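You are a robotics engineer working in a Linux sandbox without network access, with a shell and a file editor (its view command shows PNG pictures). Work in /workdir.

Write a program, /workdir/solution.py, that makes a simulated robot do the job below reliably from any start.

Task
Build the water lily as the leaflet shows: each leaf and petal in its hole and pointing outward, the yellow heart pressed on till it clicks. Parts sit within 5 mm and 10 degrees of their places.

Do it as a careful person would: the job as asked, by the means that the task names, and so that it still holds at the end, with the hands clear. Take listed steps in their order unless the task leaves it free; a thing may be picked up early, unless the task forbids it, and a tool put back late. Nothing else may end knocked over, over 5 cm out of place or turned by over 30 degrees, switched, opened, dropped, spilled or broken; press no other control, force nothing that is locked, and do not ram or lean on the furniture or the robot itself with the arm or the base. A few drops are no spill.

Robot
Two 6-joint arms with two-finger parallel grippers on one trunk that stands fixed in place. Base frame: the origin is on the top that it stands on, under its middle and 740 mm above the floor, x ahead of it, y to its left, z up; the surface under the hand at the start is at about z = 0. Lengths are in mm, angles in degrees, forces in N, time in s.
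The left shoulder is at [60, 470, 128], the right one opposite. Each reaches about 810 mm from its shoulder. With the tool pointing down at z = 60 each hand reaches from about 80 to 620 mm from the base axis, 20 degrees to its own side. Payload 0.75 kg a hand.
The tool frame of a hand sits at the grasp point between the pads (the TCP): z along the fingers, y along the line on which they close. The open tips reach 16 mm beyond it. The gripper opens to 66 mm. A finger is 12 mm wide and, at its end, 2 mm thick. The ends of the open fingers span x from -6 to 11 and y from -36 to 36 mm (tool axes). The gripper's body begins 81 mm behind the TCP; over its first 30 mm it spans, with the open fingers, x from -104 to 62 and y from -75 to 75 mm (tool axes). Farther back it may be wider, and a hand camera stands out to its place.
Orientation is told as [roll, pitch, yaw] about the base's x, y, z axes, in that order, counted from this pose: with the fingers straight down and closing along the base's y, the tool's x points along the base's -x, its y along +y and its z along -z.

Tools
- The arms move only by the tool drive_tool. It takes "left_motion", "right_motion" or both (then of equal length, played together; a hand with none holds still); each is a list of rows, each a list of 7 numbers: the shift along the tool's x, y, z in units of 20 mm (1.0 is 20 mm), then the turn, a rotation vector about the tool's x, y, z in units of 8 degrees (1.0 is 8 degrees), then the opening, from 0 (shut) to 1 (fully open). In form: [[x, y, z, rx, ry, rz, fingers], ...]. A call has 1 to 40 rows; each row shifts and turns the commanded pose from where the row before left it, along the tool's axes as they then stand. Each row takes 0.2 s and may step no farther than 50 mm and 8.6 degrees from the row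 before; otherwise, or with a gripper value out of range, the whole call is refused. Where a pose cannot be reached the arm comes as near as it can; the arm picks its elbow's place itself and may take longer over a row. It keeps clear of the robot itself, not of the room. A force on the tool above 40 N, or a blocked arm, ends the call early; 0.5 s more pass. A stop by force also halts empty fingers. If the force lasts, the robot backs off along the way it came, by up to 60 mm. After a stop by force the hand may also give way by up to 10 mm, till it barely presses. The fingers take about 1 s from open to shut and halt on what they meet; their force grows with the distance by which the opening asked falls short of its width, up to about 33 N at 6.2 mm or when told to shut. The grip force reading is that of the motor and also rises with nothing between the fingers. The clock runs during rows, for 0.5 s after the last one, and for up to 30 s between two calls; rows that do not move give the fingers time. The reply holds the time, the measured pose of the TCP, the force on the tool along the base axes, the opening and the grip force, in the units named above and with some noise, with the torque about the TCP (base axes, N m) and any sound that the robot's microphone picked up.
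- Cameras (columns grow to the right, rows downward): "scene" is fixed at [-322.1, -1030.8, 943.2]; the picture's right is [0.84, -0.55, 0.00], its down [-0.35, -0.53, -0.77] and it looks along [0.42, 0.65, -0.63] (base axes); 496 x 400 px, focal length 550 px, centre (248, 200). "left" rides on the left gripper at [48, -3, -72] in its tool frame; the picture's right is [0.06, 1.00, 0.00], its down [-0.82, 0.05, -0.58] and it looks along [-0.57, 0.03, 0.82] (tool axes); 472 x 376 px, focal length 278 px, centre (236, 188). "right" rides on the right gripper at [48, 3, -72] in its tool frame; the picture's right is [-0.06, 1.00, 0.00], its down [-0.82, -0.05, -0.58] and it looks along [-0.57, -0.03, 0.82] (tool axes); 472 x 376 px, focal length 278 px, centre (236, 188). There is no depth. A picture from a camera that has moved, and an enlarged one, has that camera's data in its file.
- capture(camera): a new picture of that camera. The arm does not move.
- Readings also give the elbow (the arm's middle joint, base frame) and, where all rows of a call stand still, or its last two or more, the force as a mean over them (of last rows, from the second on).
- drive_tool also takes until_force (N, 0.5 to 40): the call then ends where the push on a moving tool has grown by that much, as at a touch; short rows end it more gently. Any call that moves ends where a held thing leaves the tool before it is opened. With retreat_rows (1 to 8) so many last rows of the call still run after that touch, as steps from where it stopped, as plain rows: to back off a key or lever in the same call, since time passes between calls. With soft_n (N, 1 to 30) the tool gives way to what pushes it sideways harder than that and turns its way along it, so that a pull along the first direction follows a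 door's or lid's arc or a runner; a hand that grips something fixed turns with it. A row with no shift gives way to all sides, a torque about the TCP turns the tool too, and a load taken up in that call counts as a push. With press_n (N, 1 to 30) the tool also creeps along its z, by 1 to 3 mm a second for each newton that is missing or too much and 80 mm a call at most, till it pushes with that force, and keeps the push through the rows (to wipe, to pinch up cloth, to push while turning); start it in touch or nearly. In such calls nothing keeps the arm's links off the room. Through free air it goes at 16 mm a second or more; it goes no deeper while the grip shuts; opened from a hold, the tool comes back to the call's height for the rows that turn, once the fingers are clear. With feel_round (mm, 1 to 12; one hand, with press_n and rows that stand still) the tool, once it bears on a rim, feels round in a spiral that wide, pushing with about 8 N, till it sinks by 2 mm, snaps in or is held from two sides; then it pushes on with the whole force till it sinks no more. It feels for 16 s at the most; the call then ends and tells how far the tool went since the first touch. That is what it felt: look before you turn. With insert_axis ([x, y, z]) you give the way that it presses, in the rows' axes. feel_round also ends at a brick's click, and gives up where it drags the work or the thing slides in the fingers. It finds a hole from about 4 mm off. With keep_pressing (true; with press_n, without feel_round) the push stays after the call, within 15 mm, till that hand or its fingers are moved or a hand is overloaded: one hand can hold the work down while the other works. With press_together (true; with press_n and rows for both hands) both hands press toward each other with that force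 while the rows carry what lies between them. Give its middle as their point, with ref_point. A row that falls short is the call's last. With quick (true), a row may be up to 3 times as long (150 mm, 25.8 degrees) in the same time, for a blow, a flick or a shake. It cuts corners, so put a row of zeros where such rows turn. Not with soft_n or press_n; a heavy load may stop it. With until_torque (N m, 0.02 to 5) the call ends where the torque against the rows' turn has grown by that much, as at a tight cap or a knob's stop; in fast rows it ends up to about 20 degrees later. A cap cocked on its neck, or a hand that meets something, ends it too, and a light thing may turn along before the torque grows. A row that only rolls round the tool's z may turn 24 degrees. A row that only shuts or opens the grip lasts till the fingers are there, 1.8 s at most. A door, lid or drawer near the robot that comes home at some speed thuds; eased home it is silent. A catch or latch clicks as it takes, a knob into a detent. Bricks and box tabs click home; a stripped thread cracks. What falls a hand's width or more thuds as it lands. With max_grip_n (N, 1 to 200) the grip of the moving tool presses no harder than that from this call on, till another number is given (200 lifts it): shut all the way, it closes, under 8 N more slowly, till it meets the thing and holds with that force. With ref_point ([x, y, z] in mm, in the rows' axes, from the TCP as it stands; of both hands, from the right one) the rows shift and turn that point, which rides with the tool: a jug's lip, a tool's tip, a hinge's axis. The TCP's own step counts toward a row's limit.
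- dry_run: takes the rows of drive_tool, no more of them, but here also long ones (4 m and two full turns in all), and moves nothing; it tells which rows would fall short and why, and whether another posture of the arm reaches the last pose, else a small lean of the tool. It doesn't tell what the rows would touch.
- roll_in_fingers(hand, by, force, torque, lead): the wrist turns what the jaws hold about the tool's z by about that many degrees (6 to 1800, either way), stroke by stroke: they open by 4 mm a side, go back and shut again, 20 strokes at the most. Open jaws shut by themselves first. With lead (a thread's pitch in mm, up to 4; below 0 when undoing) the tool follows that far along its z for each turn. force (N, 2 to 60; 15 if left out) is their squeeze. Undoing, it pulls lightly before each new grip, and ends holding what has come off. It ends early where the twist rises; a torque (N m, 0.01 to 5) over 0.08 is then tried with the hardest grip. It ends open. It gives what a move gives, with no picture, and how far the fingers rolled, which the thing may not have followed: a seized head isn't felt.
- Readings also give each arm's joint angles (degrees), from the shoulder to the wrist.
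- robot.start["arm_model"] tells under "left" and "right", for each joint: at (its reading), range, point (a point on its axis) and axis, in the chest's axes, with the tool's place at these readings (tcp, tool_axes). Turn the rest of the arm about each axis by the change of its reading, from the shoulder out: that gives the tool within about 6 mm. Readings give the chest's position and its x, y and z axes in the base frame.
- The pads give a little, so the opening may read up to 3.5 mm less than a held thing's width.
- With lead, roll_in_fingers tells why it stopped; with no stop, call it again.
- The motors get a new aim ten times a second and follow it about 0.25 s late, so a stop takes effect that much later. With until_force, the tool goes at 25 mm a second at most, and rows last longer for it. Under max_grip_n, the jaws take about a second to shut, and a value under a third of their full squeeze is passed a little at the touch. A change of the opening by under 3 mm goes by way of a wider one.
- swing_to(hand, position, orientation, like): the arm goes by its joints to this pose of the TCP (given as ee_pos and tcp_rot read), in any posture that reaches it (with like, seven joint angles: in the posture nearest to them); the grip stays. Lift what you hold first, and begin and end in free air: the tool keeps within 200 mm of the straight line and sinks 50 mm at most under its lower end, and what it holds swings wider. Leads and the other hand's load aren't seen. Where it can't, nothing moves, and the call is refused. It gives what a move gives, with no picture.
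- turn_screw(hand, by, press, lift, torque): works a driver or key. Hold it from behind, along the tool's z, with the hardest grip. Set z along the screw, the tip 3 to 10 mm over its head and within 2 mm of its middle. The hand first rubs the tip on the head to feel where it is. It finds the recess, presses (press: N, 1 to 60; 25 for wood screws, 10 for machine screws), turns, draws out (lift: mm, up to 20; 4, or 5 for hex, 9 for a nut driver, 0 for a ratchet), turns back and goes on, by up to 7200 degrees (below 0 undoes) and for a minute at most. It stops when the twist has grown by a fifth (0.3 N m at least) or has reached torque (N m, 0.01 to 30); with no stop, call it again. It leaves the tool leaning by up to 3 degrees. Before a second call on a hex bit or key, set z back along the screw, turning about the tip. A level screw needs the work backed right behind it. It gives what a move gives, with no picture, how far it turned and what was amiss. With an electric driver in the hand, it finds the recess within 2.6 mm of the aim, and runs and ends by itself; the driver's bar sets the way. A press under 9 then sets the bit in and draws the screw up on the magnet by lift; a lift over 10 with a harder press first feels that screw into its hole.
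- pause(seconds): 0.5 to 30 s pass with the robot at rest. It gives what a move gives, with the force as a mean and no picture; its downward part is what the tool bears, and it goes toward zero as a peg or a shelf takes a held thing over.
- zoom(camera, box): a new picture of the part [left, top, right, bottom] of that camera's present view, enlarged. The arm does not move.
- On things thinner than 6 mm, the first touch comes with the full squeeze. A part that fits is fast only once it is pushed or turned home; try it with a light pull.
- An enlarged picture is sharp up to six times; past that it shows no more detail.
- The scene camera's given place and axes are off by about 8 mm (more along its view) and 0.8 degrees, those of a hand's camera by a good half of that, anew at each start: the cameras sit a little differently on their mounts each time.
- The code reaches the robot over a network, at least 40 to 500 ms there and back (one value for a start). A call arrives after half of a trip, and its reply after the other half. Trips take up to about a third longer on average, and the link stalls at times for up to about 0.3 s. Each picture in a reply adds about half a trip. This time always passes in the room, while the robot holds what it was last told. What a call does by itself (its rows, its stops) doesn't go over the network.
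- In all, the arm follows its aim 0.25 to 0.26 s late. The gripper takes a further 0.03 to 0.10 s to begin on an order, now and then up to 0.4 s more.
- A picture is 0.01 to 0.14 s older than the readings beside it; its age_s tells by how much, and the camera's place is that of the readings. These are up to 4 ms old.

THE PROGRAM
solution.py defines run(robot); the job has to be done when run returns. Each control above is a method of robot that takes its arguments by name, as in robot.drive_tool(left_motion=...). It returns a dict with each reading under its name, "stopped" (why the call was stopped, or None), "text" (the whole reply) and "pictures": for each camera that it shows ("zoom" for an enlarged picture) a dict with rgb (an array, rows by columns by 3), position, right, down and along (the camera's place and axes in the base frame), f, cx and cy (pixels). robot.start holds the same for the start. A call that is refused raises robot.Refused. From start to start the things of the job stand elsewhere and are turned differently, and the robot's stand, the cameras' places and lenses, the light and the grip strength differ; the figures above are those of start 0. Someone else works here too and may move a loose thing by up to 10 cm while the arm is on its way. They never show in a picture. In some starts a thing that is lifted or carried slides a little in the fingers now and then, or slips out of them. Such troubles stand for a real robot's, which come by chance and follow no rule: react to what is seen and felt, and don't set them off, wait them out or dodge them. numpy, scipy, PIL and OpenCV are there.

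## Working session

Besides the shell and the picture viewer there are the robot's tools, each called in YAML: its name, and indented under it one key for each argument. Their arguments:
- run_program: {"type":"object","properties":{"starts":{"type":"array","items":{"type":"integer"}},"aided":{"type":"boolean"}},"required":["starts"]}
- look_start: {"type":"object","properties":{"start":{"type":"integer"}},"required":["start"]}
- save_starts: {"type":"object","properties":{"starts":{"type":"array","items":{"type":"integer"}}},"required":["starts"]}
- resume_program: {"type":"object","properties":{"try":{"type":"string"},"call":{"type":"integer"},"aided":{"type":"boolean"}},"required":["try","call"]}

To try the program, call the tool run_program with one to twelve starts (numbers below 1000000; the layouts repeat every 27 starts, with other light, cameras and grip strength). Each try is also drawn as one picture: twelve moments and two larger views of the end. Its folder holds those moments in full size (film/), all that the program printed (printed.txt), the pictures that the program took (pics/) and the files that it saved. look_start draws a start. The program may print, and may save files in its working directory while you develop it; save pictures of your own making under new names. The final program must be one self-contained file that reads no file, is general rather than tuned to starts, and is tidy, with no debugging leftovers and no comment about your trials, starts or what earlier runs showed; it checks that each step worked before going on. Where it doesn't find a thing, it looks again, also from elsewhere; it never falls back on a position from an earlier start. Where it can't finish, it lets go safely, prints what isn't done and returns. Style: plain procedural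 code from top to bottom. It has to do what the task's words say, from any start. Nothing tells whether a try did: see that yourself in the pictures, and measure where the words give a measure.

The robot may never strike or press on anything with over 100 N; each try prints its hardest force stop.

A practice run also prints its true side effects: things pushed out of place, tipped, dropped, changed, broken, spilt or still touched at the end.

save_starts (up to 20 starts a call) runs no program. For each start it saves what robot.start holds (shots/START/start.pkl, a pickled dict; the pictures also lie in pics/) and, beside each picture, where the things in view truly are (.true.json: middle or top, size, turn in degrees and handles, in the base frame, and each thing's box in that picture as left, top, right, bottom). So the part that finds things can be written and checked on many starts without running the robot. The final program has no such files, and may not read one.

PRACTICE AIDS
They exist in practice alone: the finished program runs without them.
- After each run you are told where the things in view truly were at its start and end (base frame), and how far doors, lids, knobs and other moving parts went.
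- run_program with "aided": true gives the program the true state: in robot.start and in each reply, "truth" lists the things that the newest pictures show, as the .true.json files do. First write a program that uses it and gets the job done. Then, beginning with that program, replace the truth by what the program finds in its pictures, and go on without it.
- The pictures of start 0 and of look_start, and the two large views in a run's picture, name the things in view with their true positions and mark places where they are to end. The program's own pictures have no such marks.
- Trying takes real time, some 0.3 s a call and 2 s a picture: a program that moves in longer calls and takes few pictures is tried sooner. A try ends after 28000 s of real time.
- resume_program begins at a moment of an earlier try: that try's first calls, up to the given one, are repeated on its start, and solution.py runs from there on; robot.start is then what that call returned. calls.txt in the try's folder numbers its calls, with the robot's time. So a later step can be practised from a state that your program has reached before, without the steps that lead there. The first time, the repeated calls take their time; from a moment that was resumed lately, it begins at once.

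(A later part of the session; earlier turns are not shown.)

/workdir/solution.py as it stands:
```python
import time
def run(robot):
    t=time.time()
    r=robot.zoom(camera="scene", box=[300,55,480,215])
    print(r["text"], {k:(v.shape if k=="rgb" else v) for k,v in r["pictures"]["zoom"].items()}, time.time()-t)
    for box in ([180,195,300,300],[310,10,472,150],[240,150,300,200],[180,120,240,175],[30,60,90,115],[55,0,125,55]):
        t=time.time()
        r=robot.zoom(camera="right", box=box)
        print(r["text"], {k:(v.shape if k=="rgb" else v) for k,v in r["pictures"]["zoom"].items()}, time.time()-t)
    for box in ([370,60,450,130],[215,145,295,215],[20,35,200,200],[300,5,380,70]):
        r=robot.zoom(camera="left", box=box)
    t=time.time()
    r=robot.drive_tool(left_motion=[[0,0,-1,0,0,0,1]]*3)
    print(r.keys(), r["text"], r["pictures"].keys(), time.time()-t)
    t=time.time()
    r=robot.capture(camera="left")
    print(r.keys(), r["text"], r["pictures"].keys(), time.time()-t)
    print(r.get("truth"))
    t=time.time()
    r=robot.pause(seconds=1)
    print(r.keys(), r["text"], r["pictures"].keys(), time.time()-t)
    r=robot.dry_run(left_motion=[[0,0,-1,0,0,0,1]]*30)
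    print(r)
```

run_program:
  starts: [0]
  aided: true

```text
start 0: the program ran to its end; ended at 5 s after 15 calls; force stops 0; side effects: none; picture: runs/004_start0/film.png
truly, at the start (base frame, mm): lily pad middle [367.0, -130.0, 23.0], turned -56.0 degrees; lily leaf middle [259.0, -464.0, 24.0], turned 11.0 degrees; lily leaf middle [429.0, -357.0, 13.0], turned 37.0 degrees; large petal middle [424.0, 17.0, 18.0], turned 125.0 degrees; large petal middle [314.0, 169.0, 11.0], turned -31.0 degrees; large petal middle [298.0, 281.0, 11.0], turned -84.0 degrees; large petal middle [146.0, 200.0, 3.0], turned -63.0 degrees; large petal middle [339.0, 434.0, 3.0], turned -40.0 degrees; small petal middle [209.0, -54.0, 4.0], turned -24.0 degrees; small petal middle [346.0, -545.0, 4.0], turned 41.0 degrees; small petal middle [221.0, -351.0, 8.0], turned -53.0 degrees; small petal middle [485.0, -268.0, 4.0], turned -39.0 degrees; small petal middle [220.0, -570.0, 4.0], turned 88.0 degrees; lily heart middle [426.0, 282.0, 26.0], turned -146.0 degrees; petal board middle [350.0, 170.0, 12.0], turned -85.0 degrees; leaf board middle [345.0, -395.0, 12.0], turned -90.0 degrees
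truly, at the end (base frame, mm): lily pad middle [367.0, -130.0, 23.0], turned -56.0 degrees; lily leaf middle [259.0, -464.0, 24.0], turned 11.0 degrees; lily leaf middle [429.0, -357.0, 13.0], turned 37.0 degrees; large petal middle [424.0, 17.0, 18.0], turned 125.0 degrees; large petal middle [314.0, 169.0, 11.0], turned -31.0 degrees; large petal middle [298.0, 281.0, 11.0], turned -84.0 degrees; large petal middle [146.0, 200.0, 3.0], turned -63.0 degrees; large petal middle [339.0, 434.0, 3.0], turned -40.0 degrees; small petal middle [209.0, -54.0, 4.0], turned -24.0 degrees; small petal middle [346.0, -545.0, 4.0], turned 41.0 degrees; small petal middle [221.0, -351.0, 8.0], turned -53.0 degrees; small petal middle [485.0, -268.0, 4.0], turned -39.0 degrees; small petal middle [220.0, -570.0, 4.0], turned 88.0 degrees; lily heart middle [426.0, 282.0, 26.0], turned -146.0 degrees; petal board middle [350.0, 170.0, 12.0], turned -85.0 degrees; leaf board middle [345.0, -395.0, 12.0], turned -90.0 degrees
d would fall short': 'row 1, 2, 3, 4, 5, 6, 7, 8, 9, 10, 11, 12, 13, 14, 15, 16, 17, 18, 19, 20, 21, 22, 23, 24, 25, 26, 27, 28, 29, 30 (row 1: the arm is stretched; short by 19.0 mm and 0.0 degrees; no clear posture reaches the last pose from here)', 'truth': [{'name': 'lily pad', 'centre': [367.0, -130.0, 23.0], 'size': [158.0, 158.0, 45.0], 'yaw': -56.0, 'tilt': 0, 'foot_top_z': [0.0, 45.0]}, {'name': 'lily leaf', 'centre': [259.0, -464.0, 24.0], 'size': [34.0, 66.0, 28.0], 'yaw': 11.0, 'tilt': 90, 'foot_top_z': [-2.0, 50.0]}, {'name': 'lily leaf', 'centre': [429.0, -357.0, 13.0], 'size': [34.0, 66.0, 28.0], 'yaw': 37.0, 'tilt': 20, 'foot_top_z': [-12.0, 37.0]}, {'name': 'large petal', 'centre': [424.0, 17.0, 18.0], 'size': [46.0, 61.0, 44.0], 'yaw': 125.0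, 'tilt': 90, 'foot_top_z': [-15.0, 51.0]}, {'name': 'large petal', 'centre': [314.0, 169.0, 11.0], 'size': [46.0, 61.0, 44.0], 'yaw': -31.0, 'tilt': 39, 'foot_top_z': [-25.0, 48.0]}, {'name': 'large petal', 'centre': [298.0, 281.0, 11.0], 'size': [46.0, 61.0, 44.0], 'yaw': -84.0, 'tilt': 39, 'foot_top_z': [-25.0, 48.0]}, {'name': 'large petal', 'centre': [146.0, 200.0, 3.0], 'size': [46.0, 61.0, 44.0], 'yaw': -63.0, 'tilt': 39, 'foot_top_z': [-33.0, 40.0]}, {'name': 'large petal', 'centre': [339.0, 434.0, 3.0], 'size': [46.0, 61.0, 44.0], 'yaw': -40.0, 'tilt': 39, 'foot_top_z': [-33.0, 40.0]}, {'name': 'small petal', 'centre': [209.0, -54.0, 4.0], 'size': [36.0, 41.0, 55.0], 'yaw': -24.0, 'tilt': 60, 'foot_top_z': [-27.0, 36.0]}, {'name': 'small petal', 'centre': [346.0, -545.0, 4.0], 'size': [36.0, 41.0, 55.0], 'yaw': 41.0, 'tilt': 60, 'foot_top_z': [-27.0, 36.0]}, {'name': 'small petal', 'centre': [221.0, -351.0, 8.0], 'size': [36.0, 41.0, 55.0], 'yaw': -53.0, 'tilt': 53, 'foot_top_z': [-25.0, 41.0]}, {'name': 'small petal', 'centre': [485.0, -268.0, 4.0], 'size': [36.0, 41.0, 55.0], 'yaw': -39.0, 'tilt': 60, 'foot_top_z': [-27.0, 36.0]}, {'name': 'small petal', 'centre': [220.0, -570.0, 4.0], 'size': [36.0, 41.0, 55.0], 'yaw': 88.0, 'tilt': 60, 'foot_top_z': [-27.0, 36.0]}, {'name': 'lily heart', 'centre': [426.0, 282.0, 26.0], 'size': [27.0, 27.0, 36.0], 'yaw': -146.0, 'tilt': 0, 'foot_top_z': [8.0, 44.0]}, {'name': 'petal board', 'centre': [350.0, 170.0, 12.0], 'size': [240.0, 220.0, 23.0], 'yaw': -85.0, 'tilt': 0, 'foot_top_z': [0.0, 23.0]}, {'name': 'leaf board', 'centre': [345.0, -395.0, 12.0], 'size': [240.0, 220.0, 23.0], 'yaw': -90.0, 'tilt': 0, 'foot_top_z': [0.0, 23.0]}], 'pictures': {}}
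```

```bash
cd /workdir; cut -c1-700 runs/004_start0/printed.txt; ls -R runs/004_start0; cat runs/004_start0/calls.txt | cut -c1-200
```

```text
2.50 times; it has an f, cx and cy of its own {'position': array([ -322.1, -1030.8,   943.2]), 'right': array([ 0.8377, -0.5462,  0.    ]), 'down': array([-0.3465, -0.5314, -0.773 ]), 'along': array([ 0.4222,  0.6475, -0.6344]), 'f': 1373.7, 'cx': -107.0, 'cy': 362.5, 'age_s': 0.088, 'rgb': (400, 496, 3)} 0.5905764102935791
3.58 times; it has an f, cx and cy of its own {'position': array([ 254.7, -286.4,  353.1]), 'right': array([ 0.0576,  0.9982, -0.0116]), 'down': array([ 0.8257, -0.0412,  0.5626]), 'along': array([ 0.5612, -0.0419, -0.8266]), 'f': 995.9, 'cx': 221.7, 'cy': -25.1, 'age_s': 0.1, 'rgb': (376, 472, 3)} 0.41111254692077637
2.69 times; it has an f, cx and cy of its own {'position': array([ 254.8, -286.4,  353.1]), 'right': array([ 0.0576,  0.9982, -0.0114]), 'down': array([ 0.8256, -0.0412,  0.5628]), 'along': array([ 0.5614, -0.0418, -0.8265]), 'f': 746.9, 'cx': -161.8, 'cy': 478.1, 'age_s': 0.114, 'rgb': (376, 472, 3)} 0.44091010093688965
7.52 times; it has an f, cx and cy of its own {'position': array([ 254.7, -286.4,  353.1]), 'right': array([ 0.0576,  0.9982, -0.0114]), 'down': array([ 0.8256, -0.0412,  0.5628]), 'along': array([ 0.5614, -0.0418, -0.8265]), 'f': 2091.4, 'cx': -19.7, 'cy': 285.8, 'age_s': 0.094, 'rgb': (376, 472, 3)} 0.40352702140808105
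6.84 times; it has an f, cx and cy of its own {'position': array([ 254.7, -286.4,  353.1]), 'right': array([ 0.0576,  0.9982, -0.0114]), 'down': array([ 0.8256, -0.0412,  0.5628]), 'along': array([ 0.5614, -0.0418, -0.8265]), 'f': 1901.3, 'cx': 413.7, 'cy': 464.9, 'age_s': 0.108, 'rgb': (376, 472, 3)} 0.379718542098999
6.84 times; it has an f, cx and cy of its own {'position': array([ 254.7, -286.4,  353.1]), 'right': array([ 0.0576,  0.9982, -0.0115]), 'down': array([ 0.8256, -0.0412,  0.5627]), 'along': array([ 0.5614, -0.0419, -0.8265]), 'f': 1901.3, 'cx': 1439.2, 'cy': 875.1, 'age_s': 0.088, 'rgb': (376, 472, 3)} 0.40445470809936523
6.74 times; it has an f, cx and cy of its own {'position': array([ 254.7, -286.4,  353.1]), 'right': array([ 0.0576,  0.9982, -0.0115]), 'down': array([ 0.8256, -0.0412,  0.5627]), 'along': array([ 0.5614, -0.0419, -0.8265]), 'f': 1875.3, 'cx': 1220.5, 'cy': 1267.7, 'age_s': 0.111, 'rgb': (376, 472, 3)} 0.35277533531188965
dict_keys(['stopped', 'text', 'time_s', 'left_ee_pos', 'left_tcp_rot', 'left_wrist_force', 'left_wrist_torque', 'left_opening', 'left_gripper_force', 'left_joint angles', 'left_elbow', 'left hand out of reach, approached as far as the arm can', 'right_ee_pos', 'right_tcp_rot', 'right_wrist_force', 'right_wrist_torque', 'right_opening', 'right_gripper_force', 'right_joint angles', 'right_elbow', "left joints allow a turn about the tool's z of", 'chest position', 'chest axes', 'truth', 'pictures']) time_s: 2.9
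left_ee_pos: [286.4, -0.8, 227.0]
left_tcp_rot: [1.1, 0.7, -0.6]
left_wrist_force: [-0.7, 2.1, 0.0]
left_wrist_torque: [-0.03, -0.03, 0.01]
left_opening: 66.1
left_gripper_force: 0.1
left_joint angles: [64.3, 47.6, 0.0, 14.5, 0.2, 119.2, 63.7]
left_elbow: [174.9, 233.2, 287.7]
left hand out of reach, approached as far as the arm can: row 1 (row 1: the arm is stretched; short by 9.0 mm and 0.0 degrees)
right_ee_pos: [301.5, -289.8, 281.2]
right_tcp_rot: [-0.6, 0.9, 0.2]
right_wrist_force: [0.5, 0.7, 1.2]
right_wrist_torque: [-0.04, -0.01, 0.06]
right_opening: 65.7
right_gripper_force: 0.0
right_joint angles: [36.7, -9.6, 0.0, 90.5, 0.1, 100.2, 36.5]
right_elbow: [65.1, -467.0, 434.3]
left joints allow a turn about the tool's z of: [230.0, -110.0]
chest position: [0.1, -0.2, 127.9]
chest axes: [[1.0, 0.0, 0.0], [0.0, 1.0, 0.0], [0.0, 0.0, 1.0]] dict_keys([]) 0.5430946350097656
dict_keys(['stopped', 'text', 'taken', 'truth', 'pictures']) taken dict_keys(['left']) 0.4559619426727295
[{'name': 'lily pad', 'centre': [367.0, -130.0, 23.0], 'size': [158.0, 158.0, 45.0], 'yaw': -56.0, 'tilt': 0, 'foot_top_z': [0.0, 45.0]}, {'name': 'lily leaf', 'centre': [259.0, -464.0, 24.0], 'size': [34.0, 66.0, 28.0], 'yaw': 11.0, 'tilt': 90, 'foot_top_z': [-2.0, 50.0]}, {'name': 'lily leaf', 'centre': [429.0, -357.0, 13.0], 'size': [34.0, 66.0, 28.0], 'yaw': 37.0, 'tilt': 20, 'foot_top_z': [-12.0, 37.0]}, {'name': 'large petal', 'centre': [424.0, 17.0, 18.0], 'size': [46.0, 61.0, 44.0], 'yaw': 125.0, 'tilt': 90, 'foot_top_z': [-15.0, 51.0]}, {'name': 'large petal', 'centre': [314.0, 169.0, 11.0], 'size': [46.0, 61.0, 44.0], 'yaw': -31.0, 'tilt': 39, 'foot_top_z': [-25.0, 48.0]}, {'name':
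dict_keys(['stopped', 'text', 'time_s', 'left_ee_pos', 'left_tcp_rot', 'left_wrist_force', 'left_mean force', 'left_wrist_torque', 'left_opening', 'left_gripper_force', 'left_joint angles', 'left_elbow', 'right_ee_pos', 'right_tcp_rot', 'right_wrist_force', 'right_mean force', 'right_wrist_torque', 'right_opening', 'right_gripper_force', 'right_joint angles', 'right_elbow', 'chest position', 'chest axes', 'truth', 'pictures']) time_s: 4.7
left_ee_pos: [286.5, -0.9, 227.2]
left_tcp_rot: [1.1, 0.6, -0.6]
left_wrist_force: [-0.2, 1.1, 0.7]
left_mean force: [-0.7, 1.85, -0.29]
left_wrist_torque: [-0.04, 0.01, 0.0]
left_opening: 66.1
left_gripper_force: 0.1
left_joint angles: [64.3, 47.7, 0.0, 14.3, 0.2, 119.2, 63.7]
left_elbow: [174.9, 233.2, 287.7]
right_ee_pos: [301.5, -289.8, 281.1]
right_tcp_rot: [-0.6, 0.9, 0.2]
right_wrist_force: [0.2, 0.4, 0.3]
right_mean force: [0.58, 0.31, 0.4]
right_wrist_torque: [-0.02, 0.04, 0.0]
right_opening: 65.7
right_gripper_force: 0.1
right_joint angles: [36.7, -9.6, 0.0, 90.5, 0.1, 100.2, 36.5]
right_elbow: [65.1, -467.0, 434.3]
chest position: [0.1, -0.2, 127.9]
chest axes: [[1.0, 0.0, 0.0], [0.0, 1.0, 0.0], [0.0, 0.0, 1.0]] dict_keys([]) 1.0021584033966064
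{'stopped': None, 'text': 'left hand would fall short: row 1, 2, 3, 4, 5, 6, 7, 8, 9, 10, 11, 12, 13, 14, 15, 16, 17, 18, 19, 20, 21, 22, 23, 24, 25, 26, 27, 28, 29, 30 (row 1: the arm is stretched; short by 19.0 mm and 0.0 degrees; no clear posture reaches the last pose from here)', 'left hand would fall short': 'row 1, 2, 3, 4, 5, 6, 7, 8, 9, 10, 11, 12, 13, 14, 15, 16, 17, 18, 19, 20, 21, 22, 23, 24, 25, 26, 27, 28, 29, 30 (row 1: the arm is stretched; short by 19.0 mm and 0.0 degrees; no clear posture reaches the last pose from here)', 'truth': [{'name': 'lily pad', 'centre': [367.0, -130.0, 23.0], 'size': [158.0, 158.0, 45.0], 'yaw': -56.0, 'tilt': 0, 'foot_top_z': [0.0, 45.0]}, {'name'
runs/004_start0:
calls.txt
film
film.png
pics
printed.txt
solution.py

runs/004_start0/film:
00_0s.png
01_0s.png
02_0s.png
03_0s.png
04_0s.png
05_0s.png
06_5s.png
07_5s.png
08_5s.png
09_5s.png
10_5s.png
11_5s.png

runs/004_start0/pics:
000_left.json
000_left.png
000_right.json
000_right.png
000_scene.json
000_scene.png
001_zoom.json
001_zoom.png
002_zoom.json
002_zoom.png
003_zoom.json
003_zoom.png
004_zoom.json
004_zoom.png
005_zoom.json
005_zoom.png
006_zoom.json
006_zoom.png
007_zoom.json
007_zoom.png
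008_zoom.json
008_zoom.png
009_zoom.json
009_zoom.png
010_zoom.json
010_zoom.png
011_zoom.json
011_zoom.png
013_left.json
013_left.png
1 0.1 s zoom
2 0.3 s zoom
3 0.5 s zoom
4 0.6 s zoom
5 0.8 s zoom
6 1.0 s zoom
7 1.2 s zoom
8 1.4 s zoom
9 1.6 s zoom
10 1.8 s zoom
11 2.0 s zoom
12 2.9 s drive_tool
13 3.0 s capture
14 4.7 s pause
15 4.8 s dry_run
```

View /workdir/runs/004_start0/film.png

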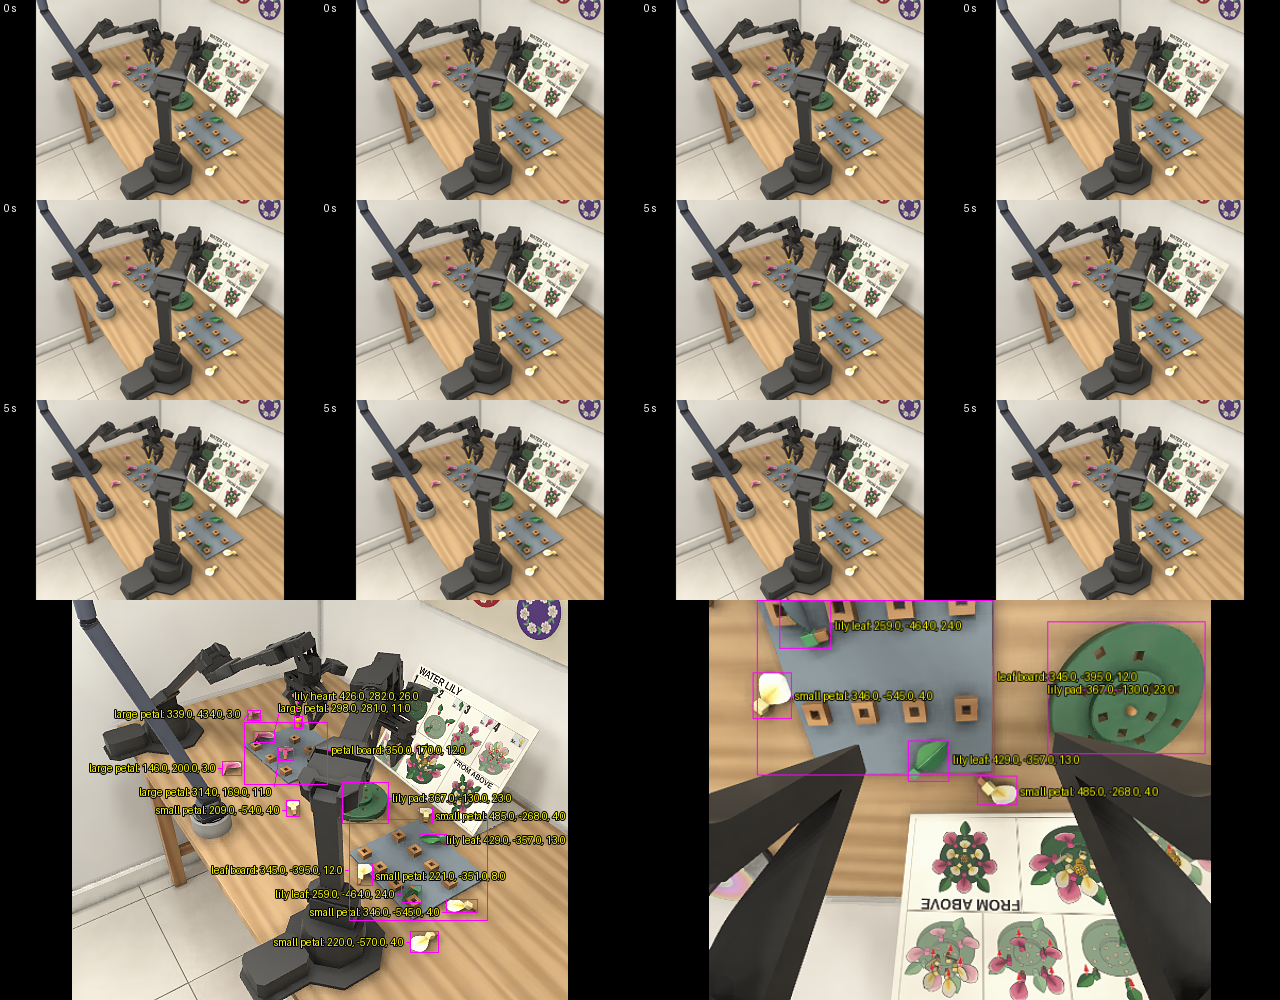

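```bash
cd /workdir; mkdir -p dev tmp; cat > dev/mont.py <<'EOF'
import sys,cv2,numpy as np,os
def mont(files,out,cols=3,scale=1.0,label=True):
    ims=[]
    for f in files:
        im=cv2.imread(f) if isinstance(f,str) else f.copy()
        im=cv2.resize(im,(int(472*scale),int(376*scale)),interpolation=cv2.INTER_AREA if scale<1 else cv2.INTER_CUBIC)
        if label and isinstance(f,str): cv2.putText(im,os.path.basename(f)[:-4],(3,14),0,0.45,(255,255,0),1)
        ims.append(im)
    while len(ims)%cols: ims.append(np.zeros_like(ims[0]))
    cv2.imwrite(out,np.vstack([np.hstack(ims[i:i+cols]) for i in range(0,len(ims),cols)]))
if __name__=="__main__":
    mont(sys.argv[4:],sys.argv[1],int(sys.argv[2]),float(sys.argv[3]))
EOF
python3 dev/mont.py tmp/m.png 3 1.2 runs/004_start0/pics/0*_zoom.png
```

```text
(no output)
```

View /workdir/tmp/m.png

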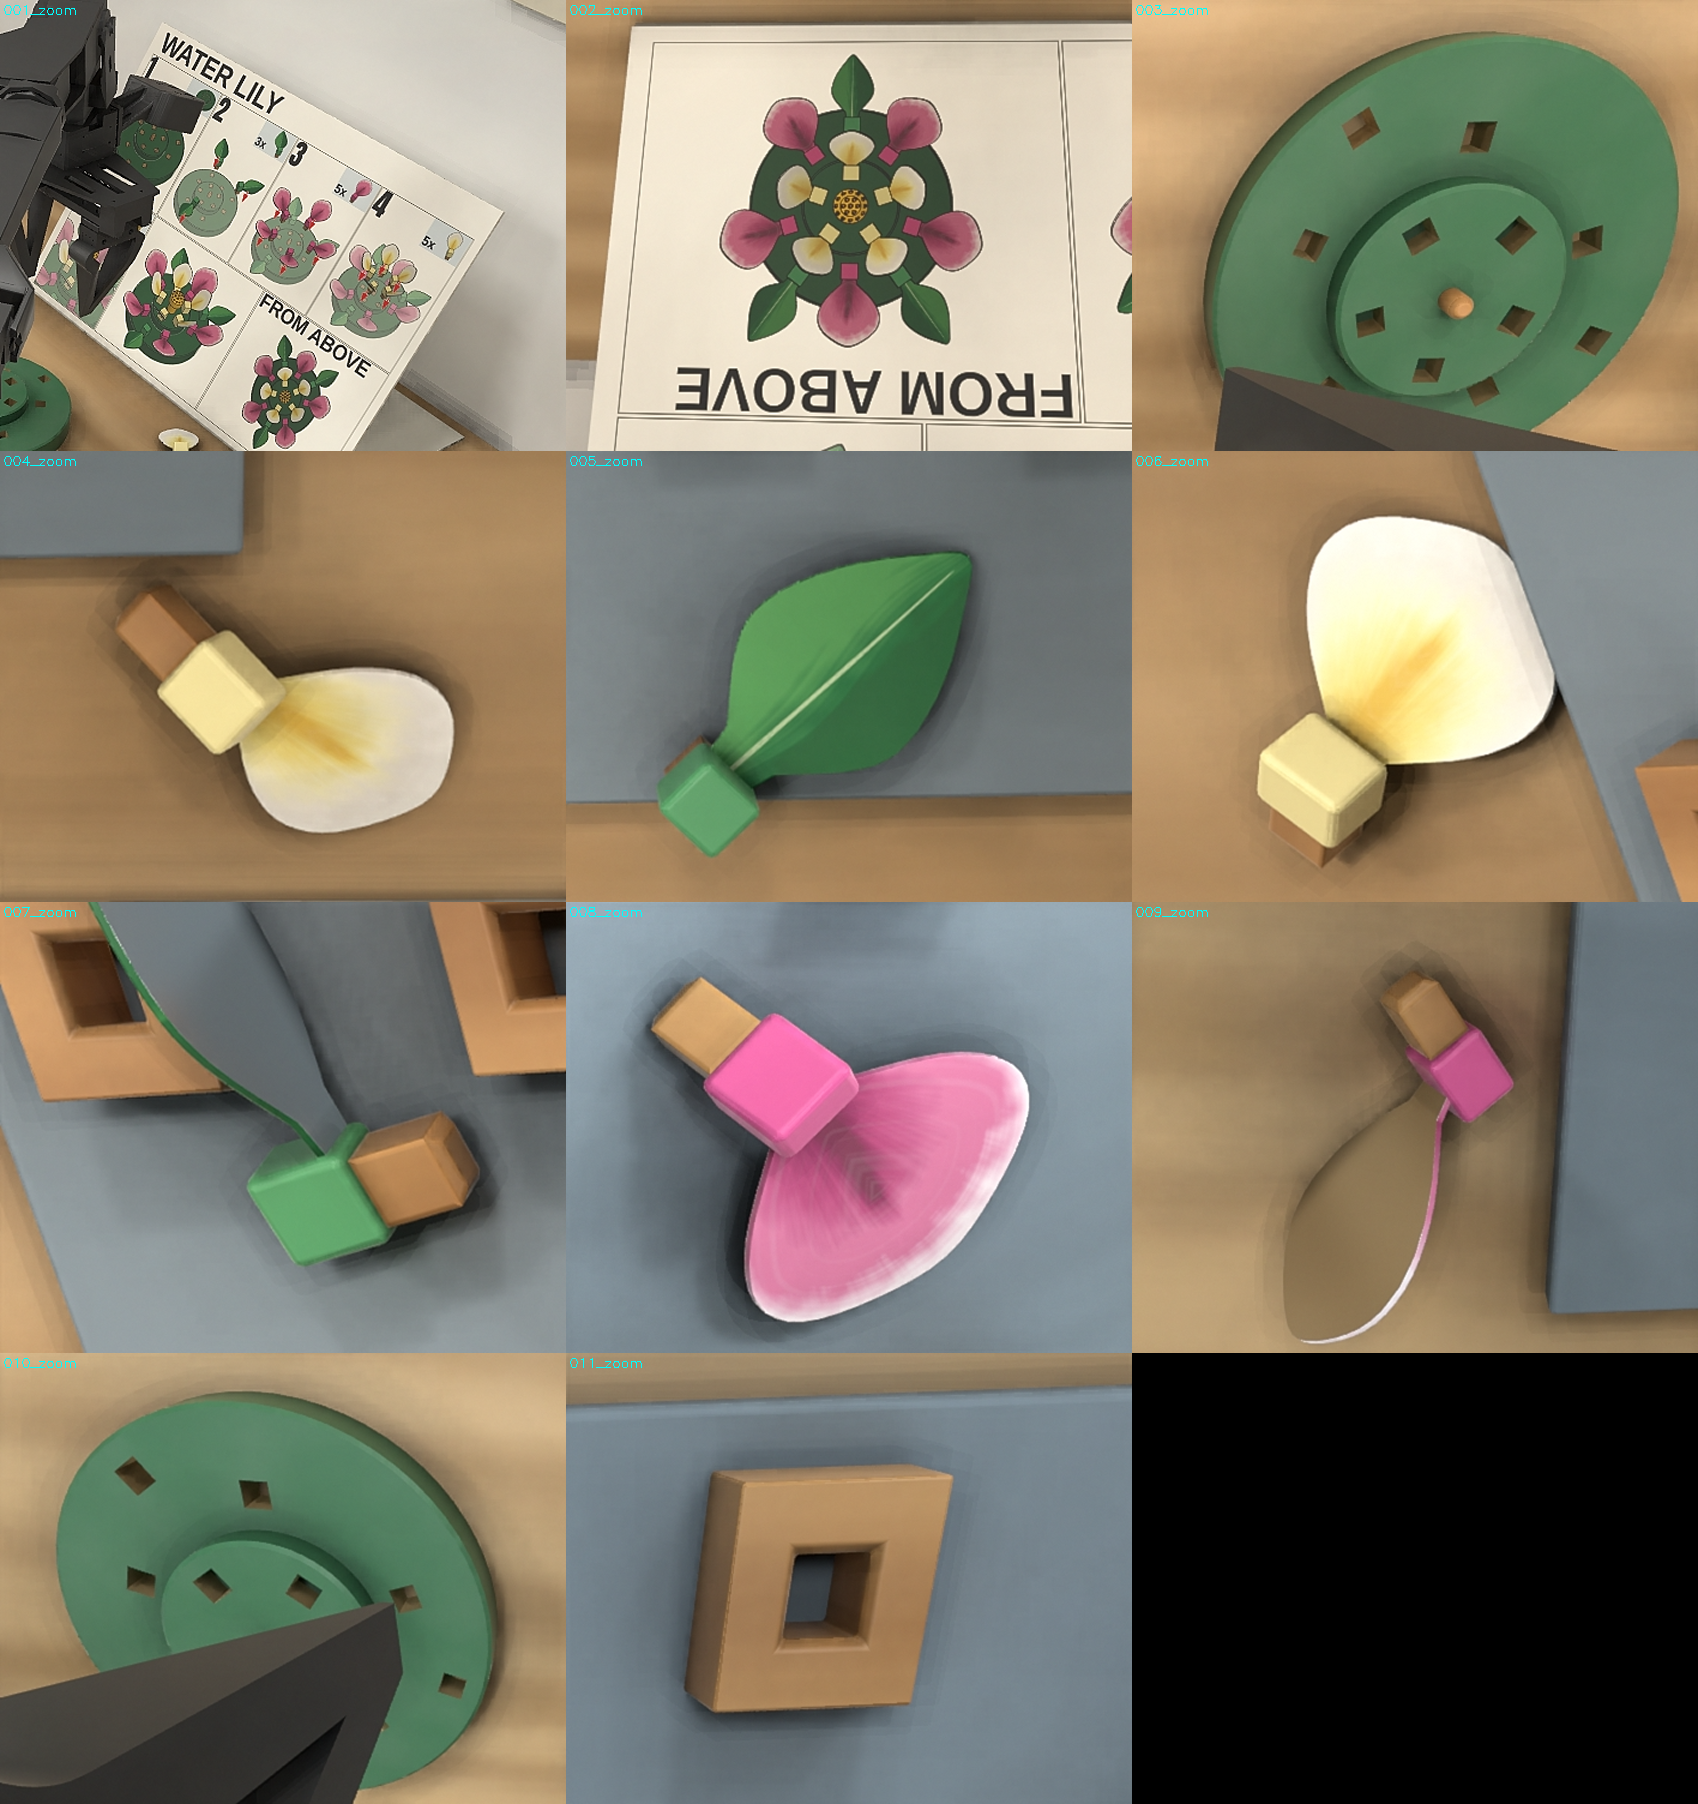

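```bash
cd /workdir; python3 dev/mont.py tmp/m.png 5 0.8 $(for s in 2 3 4 5 6 7 8 9 10 11 13 14 16 17 18 21 24 27 28 54; do echo shots/$s/pics/000_scene.png; done); python3 -c "
import json,glob,pickle
for s in list(range(20,29))+[54]:
    seen={}
    for c in ['scene','left','right']:
        for t in json.load(open(f'shots/{s}/pics/000_{c}.true.json'))['things']:
            seen[(t['name'],tuple(t['centre']))]=t
    d=pickle.load(open(f'shots/{s}/start.pkl','rb'))
    print('--',s,[p['f'] for p in d['pictures'].values()],d['pictures']['scene']['position'],d['arm_model']['left']['point'][0])
    print('; '.join(f\"{t['name'].replace('lily ','').replace(' petal','')} {int(t['centre'][0])},{int(t['centre'][1])} t{t['tilt']}\" for t in seen.values()))
"
```

```text
-- 20 [398.3, 278.1, 278.1] [-176.7 -455.   871.2] [60.0, 470.0, -48.0]
pad 345,145 t0; leaf 99,-158 t20; leaf 300,-213 t6; leaf 440,-261 t20; large 386,529 t46; large 102,140 t39; large 299,455 t27; large 164,220 t39; large 260,493 t39; small 181,-315 t61; small 415,-32 t60; small 148,50 t60; small 177,-66 t53; small 259,-312 t53; heart 330,-20 t0; leaf board 295,-195 t0
-- 21 [549.5, 278.1, 278.1] [ -435.4 -1035.5  1229.7] [60.0, 470.0, -48.0]
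pad 352,150 t0; leaf 252,-288 t20; leaf 122,-19 t20; leaf 383,20 t7; large 427,391 t55; large 187,385 t39; large 388,309 t39; large 202,485 t39; small 214,14 t68; small 185,139 t60; small 293,-64 t60; small 389,-250 t60; small 273,53 t146; heart 256,280 t0; leaf board 336,-91 t0; leaflet 625,161 t0
-- 22 [512.2, 278.1, 278.1] [ -55.8  226.  1106.2] [60.0, 470.0, -48.0]
pad 383,116 t0; leaf 192,-322 t20; leaf 248,92 t20; leaf 184,-77 t20; large 145,158 t39; large 90,323 t39; large 183,-4 t39; large 381,393 t27; large 241,510 t39; small 491,-104 t60; small 470,-232 t60; small 326,-151 t60; small 281,-70 t53; heart 414,509 t0; leaf board 345,-195 t0; leaflet 623,100 t0
-- 23 [519.5, 278.1, 278.1] [-378.9  628.3  701.8] [60.0, 470.0, -48.0]
pad 191,113 t0; leaf 409,-27 t20; leaf 168,-109 t20; leaf 371,94 t20; large 238,520 t46; large 439,192 t39; large 494,329 t39; large 399,443 t39; large 356,364 t39; small 272,-48 t60; small 189,-300 t60; small 329,-174 t60; small 389,-346 t60; small 392,-79 t68; heart 80,316 t0; leaf board 345,-195 t0
-- 24 [549.5, 278.1, 278.1] [-649.2 -996.4 1113.7] [60.0, 470.0, -48.0]
pad 377,78 t0; leaf 268,-288 t36; leaf 201,-68 t20; leaf 438,-84 t20; large 224,400 t57; large 343,281 t42; large 482,264 t39; large 187,108 t39; large 158,206 t39; small 413,-390 t53; small 227,-421 t60; small 217,-329 t50; small 145,-175 t60; small 329,-95 t60; leaf board 329,-268 t0; leaflet 623,25 t0
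-- 25 [549.5, 278.1, 278.1] [-503.8 -918.1  984. ] [60.0, 470.0, -48.0]
pad 388,10 t0; leaf 162,-228 t20; leaf 502,-240 t20; leaf 208,-220 t90; large 141,85 t39; large 270,396 t48; large 21,216 t39; large 294,194 t39; large 467,392 t46; small 208,-122 t60; small 456,-133 t60; small 454,-316 t68; small 256,-507 t60; heart 239,86 t0; petal board 345,275 t0; leaf board 345,-295 t0
-- 26 [427.0, 278.1, 278.1] [-177.9  614.  1035.3] [60.0, 470.0, -48.0]
pad 351,87 t0; leaf 300,-235 t20; leaf 432,-169 t13; leaf 542,-370 t20; large 249,458 t28; large 499,220 t39; large 134,324 t39; large 302,347 t39; large 144,199 t39; small 182,-249 t60; small 209,-329 t60; small 212,-181 t90; small 174,-61 t60; small 425,-35 t60; heart 332,595 t76; leaf board 345,-195 t0
-- 27 [480.6, 278.1, 278.1] [-415.5 -756.7  494.3] [60.0, 470.0, -48.0]
pad 367,-130 t0; leaf 260,-464 t90; leaf 220,-215 t20; leaf 429,-357 t20; large 424,17 t90; large 314,169 t39; large 298,281 t39; large 146,200 t39; large 338,434 t39; small 209,-54 t60; small 347,-545 t60; small 485,-268 t60; small 221,-570 t60; heart 425,282 t0; petal board 350,171 t0; leaf board 345,-395 t0
-- 28 [549.5, 278.1, 278.1] [ -677.1 -1100.2  1116. ] [60.0, 470.0, -48.0]
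pad 357,111 t0; leaf 437,-47 t20; leaf 457,-174 t13; leaf 128,-224 t20; large 273,381 t27; large 205,195 t39; large 442,271 t33; large 413,411 t39; large 349,254 t47; small 363,-88 t30; small 204,-52 t60; small 436,-333 t68; small 315,-395 t60; small 201,-129 t60; heart 144,303 t0; leaf board 345,-195 t0
-- 54 [549.5, 278.1, 278.1] [ -419.6 -1033.5  1486.7] [60.0, 470.0, -48.0]
pad 367,-130 t0; leaf 260,-464 t90; leaf 429,-357 t20; large 424,17 t90; large 314,169 t39; large 298,281 t39; large 146,200 t39; large 338,434 t39; small 209,-54 t60; small 347,-545 t60; small 221,-351 t53; small 485,-268 t60; small 221,-570 t60; heart 425,282 t0; petal board 350,171 t0; leaf board 345,-395 t0
```

View /workdir/tmp/m.png

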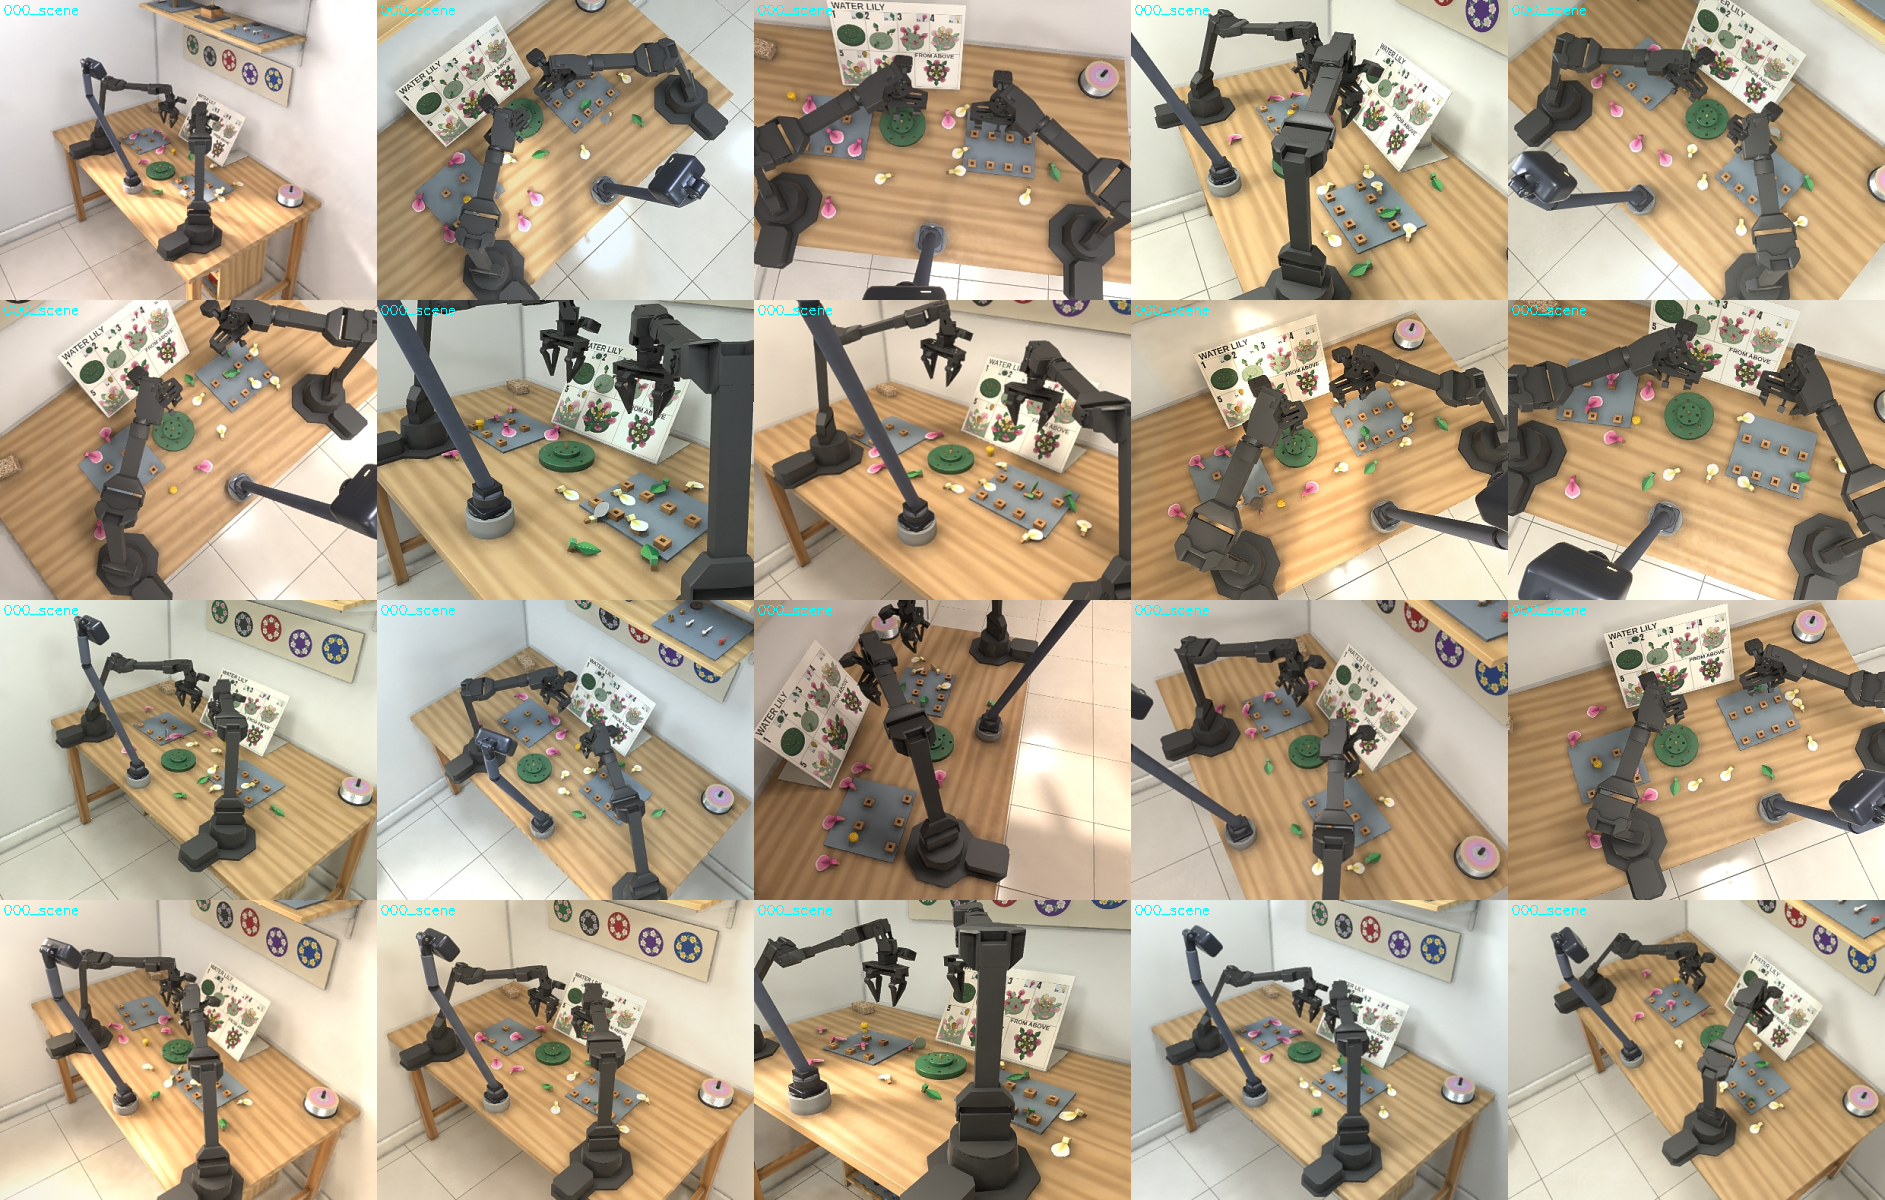

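```bash
cd /workdir; cat > dev/kin0.py <<'EOF'
import time, pickle
import numpy as np
import cv2
from scipy.spatial.transform import Rotation

DOWN = np.diag([-1.0, 1.0, -1.0])
SHOULDER = {"left": np.array([60.0, 470.0, 128.0]), "right": np.array([60.0, -470.0, 128.0])}
MIRROR = {"left": -1.0, "right": 1.0}

def rot(axis, deg):
    return Rotation.from_euler(axis, deg, degrees=True).as_matrix()

def pose(R=np.eye(3), p=(0, 0, 0)):
    T = np.eye(4); T[:3, :3] = R; T[:3, 3] = p
    return T

def inv(T):
    return pose(T[:3, :3].T, -T[:3, :3].T @ T[:3, 3])

def read_pose(r, hand):
    return pose(rot("xyz", r[hand + "_tcp_rot"]) @ DOWN, r[hand + "_ee_pos"])

def fk(hand, q):
    m = MIRROR[hand]
    R = rot("z", m * q[0]) @ rot("y", q[1])
    p = SHOULDER[hand] + R @ [58.0, 0, 300.4]
    R = R @ rot("y", q[3] - 90)
    p = p + R @ [300.0, 0, 0]
    R = R @ rot("x", m * q[4]) @ rot("y", q[5]) @ rot("x", m * q[6])
    return pose(R @ rot("y", 90), p + R @ [199.8, 0, 0])

def ik(hand, T):
    m = MIRROR[hand]
    w = T[:3, 3] - 199.8 * T[:3, 2] - SHOULDER[hand]
    head = np.degrees(np.arctan2(w[1], w[0]))
    d = np.linalg.norm(w); a = np.hypot(58.0, 300.4); b = 300.0
    if d >= a + b: return None
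    bend = np.degrees(np.arccos((d * d - a * a - b * b) / (2 * a * b)))
    off = np.degrees(np.arctan2(58.0, 300.4))
    q2 = np.degrees(np.arccos(w[2] / d) - np.arccos((d * d + a * a - b * b) / (2 * a * d))) - off
    q4 = bend + off
    R = (rot("z", head) @ rot("y", q2 + q4 - 90)).T @ T[:3, :3] @ rot("y", -90)
    q5, q6, q7 = Rotation.from_matrix(R).as_euler("XYX", degrees=True)
    return np.array([m * head, q2, 0, q4, m * q5, q6, m * q7])

def swing(robot, hand, T):
    q = ik(hand, T)
    e = Rotation.from_matrix(T[:3, :3] @ DOWN).as_euler("xyz", degrees=True)
    return robot.swing_to(hand=hand, position=[float(x) for x in T[:3, 3]], orientation=[float(x) for x in e], like=[float(x) for x in q])

def diff(A, B):
    return np.r_[B[:3, 3] - A[:3, 3], Rotation.from_matrix(B[:3, :3] @ A[:3, :3].T).as_rotvec(degrees=True)]

def cam_pose(p):
    R = np.array([p["right"], p["down"], p["along"]], float).T
    u, _, v = np.linalg.svd(R)
    return pose(u @ v, p["position"])
EOF
cd dev; python3 -c "
from kin0 import *
np.set_printoptions(precision=2,suppress=True)
for s in [0,1,2,5,27]:
    d=pickle.load(open(f'../shots/{s}/start.pkl','rb'))
    for h in ['left','right']:
        T=read_pose(d,h); q=d['arm_model'][h]['at']
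        X=inv(T)@cam_pose(d['pictures'][h])
        print(diff(T,fk(h,q)), ik(h,T)-q, X[:3,3], Rotation.from_matrix(X[:3,:3]).as_euler('xyz',degrees=True))
"
cd ..; cat dev/kin0.py > solution.py; cat >> solution.py <<'EOF'
def run(robot):
    np.set_printoptions(precision=2,suppress=True,linewidth=200)
    h="left"
    def show(tag,r,T,t):
        print(tag,"%.1f"%r["time_s"],"real %.2f"%(time.time()-t),diff(T,read_pose(r,h)),r[h+"_wrist_force"],np.array(r[h+"_joint angles"])-ik(h,T),r["stopped"])
    T=pose(DOWN,[330,150,120])
    t=time.time(); r=swing(robot,h,T); show("swing",r,T,t); print(r["text"])
    t=time.time(); r=robot.pause(seconds=1); show("pause",r,T,t)
    for i in range(2):
        t=time.time(); r=robot.drive_tool(left_motion=[[0,0,0,0,0,0,1]]); show("zero",r,T,t)
    for ax in range(3):
        for d in [1,1,1,1,1,1,1,1,-1,-1,-1,-1,-1,-1,-1,-1,-1,-1,-1,-1,20,-20]:
            row=[0]*6+[1]; row[ax]=d/20
            T=T@pose(p=np.array(row[:3])*20)
            t=time.time(); r=robot.drive_tool(left_motion=[row]); show(f"ax{ax} {d}",r,T,t)
    t=time.time(); r=robot.drive_tool(left_motion=[[0,0,0,0,0,0,1]]*40); show("zero40",r,T,t)
EOF
```

```text
[-0.26  0.73  1.4  -0.    0.04 -0.03] [ 0.02  0.12  0.    0.05 -0.04 -0.19  0.04] [ 45.84  -2.86 -71.93] [-35.1   -0.02  86.59]
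[-1.36 -0.89  0.19  0.02  0.04  0.02] [ 0.    0.29  0.   -0.26 -0.04 -0.05  0.02] [ 47.91   2.82 -71.09] [-35.1   -0.01  93.51]
[-0.95  1.01  0.86 -0.02  0.01 -0.03] [-0.01  0.3   0.   -0.27 -0.02 -0.02  0.03] [ 48.58  -1.88 -71.67] [-35.05  -0.09  86.55]
[-1.2  -1.22  0.61  0.04  0.03 -0.01] [ 0.04  0.34  0.   -0.35 -0.05  0.01  0.03] [ 47.     2.23 -71.11] [-35.03  -0.01  93.5 ]
[-1.09  1.06  0.47  0.04  0.04 -0.04] [-0.03  0.27  0.   -0.28 -0.   -0.04  0.01] [ 48.27  -2.44 -70.78] [-35.12   0.08  86.53]
[-0.74 -0.8   1.04 -0.02  0.08  0.09] [ 0.01  0.18  0.   -0.08 -0.05 -0.17  0.09] [ 47.77   2.88 -71.2 ] [-35.07   0.01  93.33]
[-0.63  0.7   0.8   0.    0.01 -0.06] [-0.01  0.2   0.   -0.17 -0.01 -0.04  0.05] [ 47.18  -1.68 -71.39] [-35.1   -0.07  86.51]
[-1.09 -1.21  0.31 -0.04  0.03  0.06] [-0.01  0.28  0.   -0.28  0.   -0.05  0.05] [ 47.26   2.47 -70.97] [-35.1   -0.09  93.33]
[-0.36  0.73  1.03  0.04  0.02 -0.09] [ 0.    0.16  0.   -0.09 -0.   -0.12  0.09] [ 47.66  -1.72 -71.77] [-35.07   0.03  86.56]
[-1.33 -1.05  0.09 -0.02  0.05  0.07] [ 0.01  0.29  0.   -0.31 -0.02 -0.03  0.07] [ 47.31   2.22 -70.89] [-35.05  -0.01  93.34]
```

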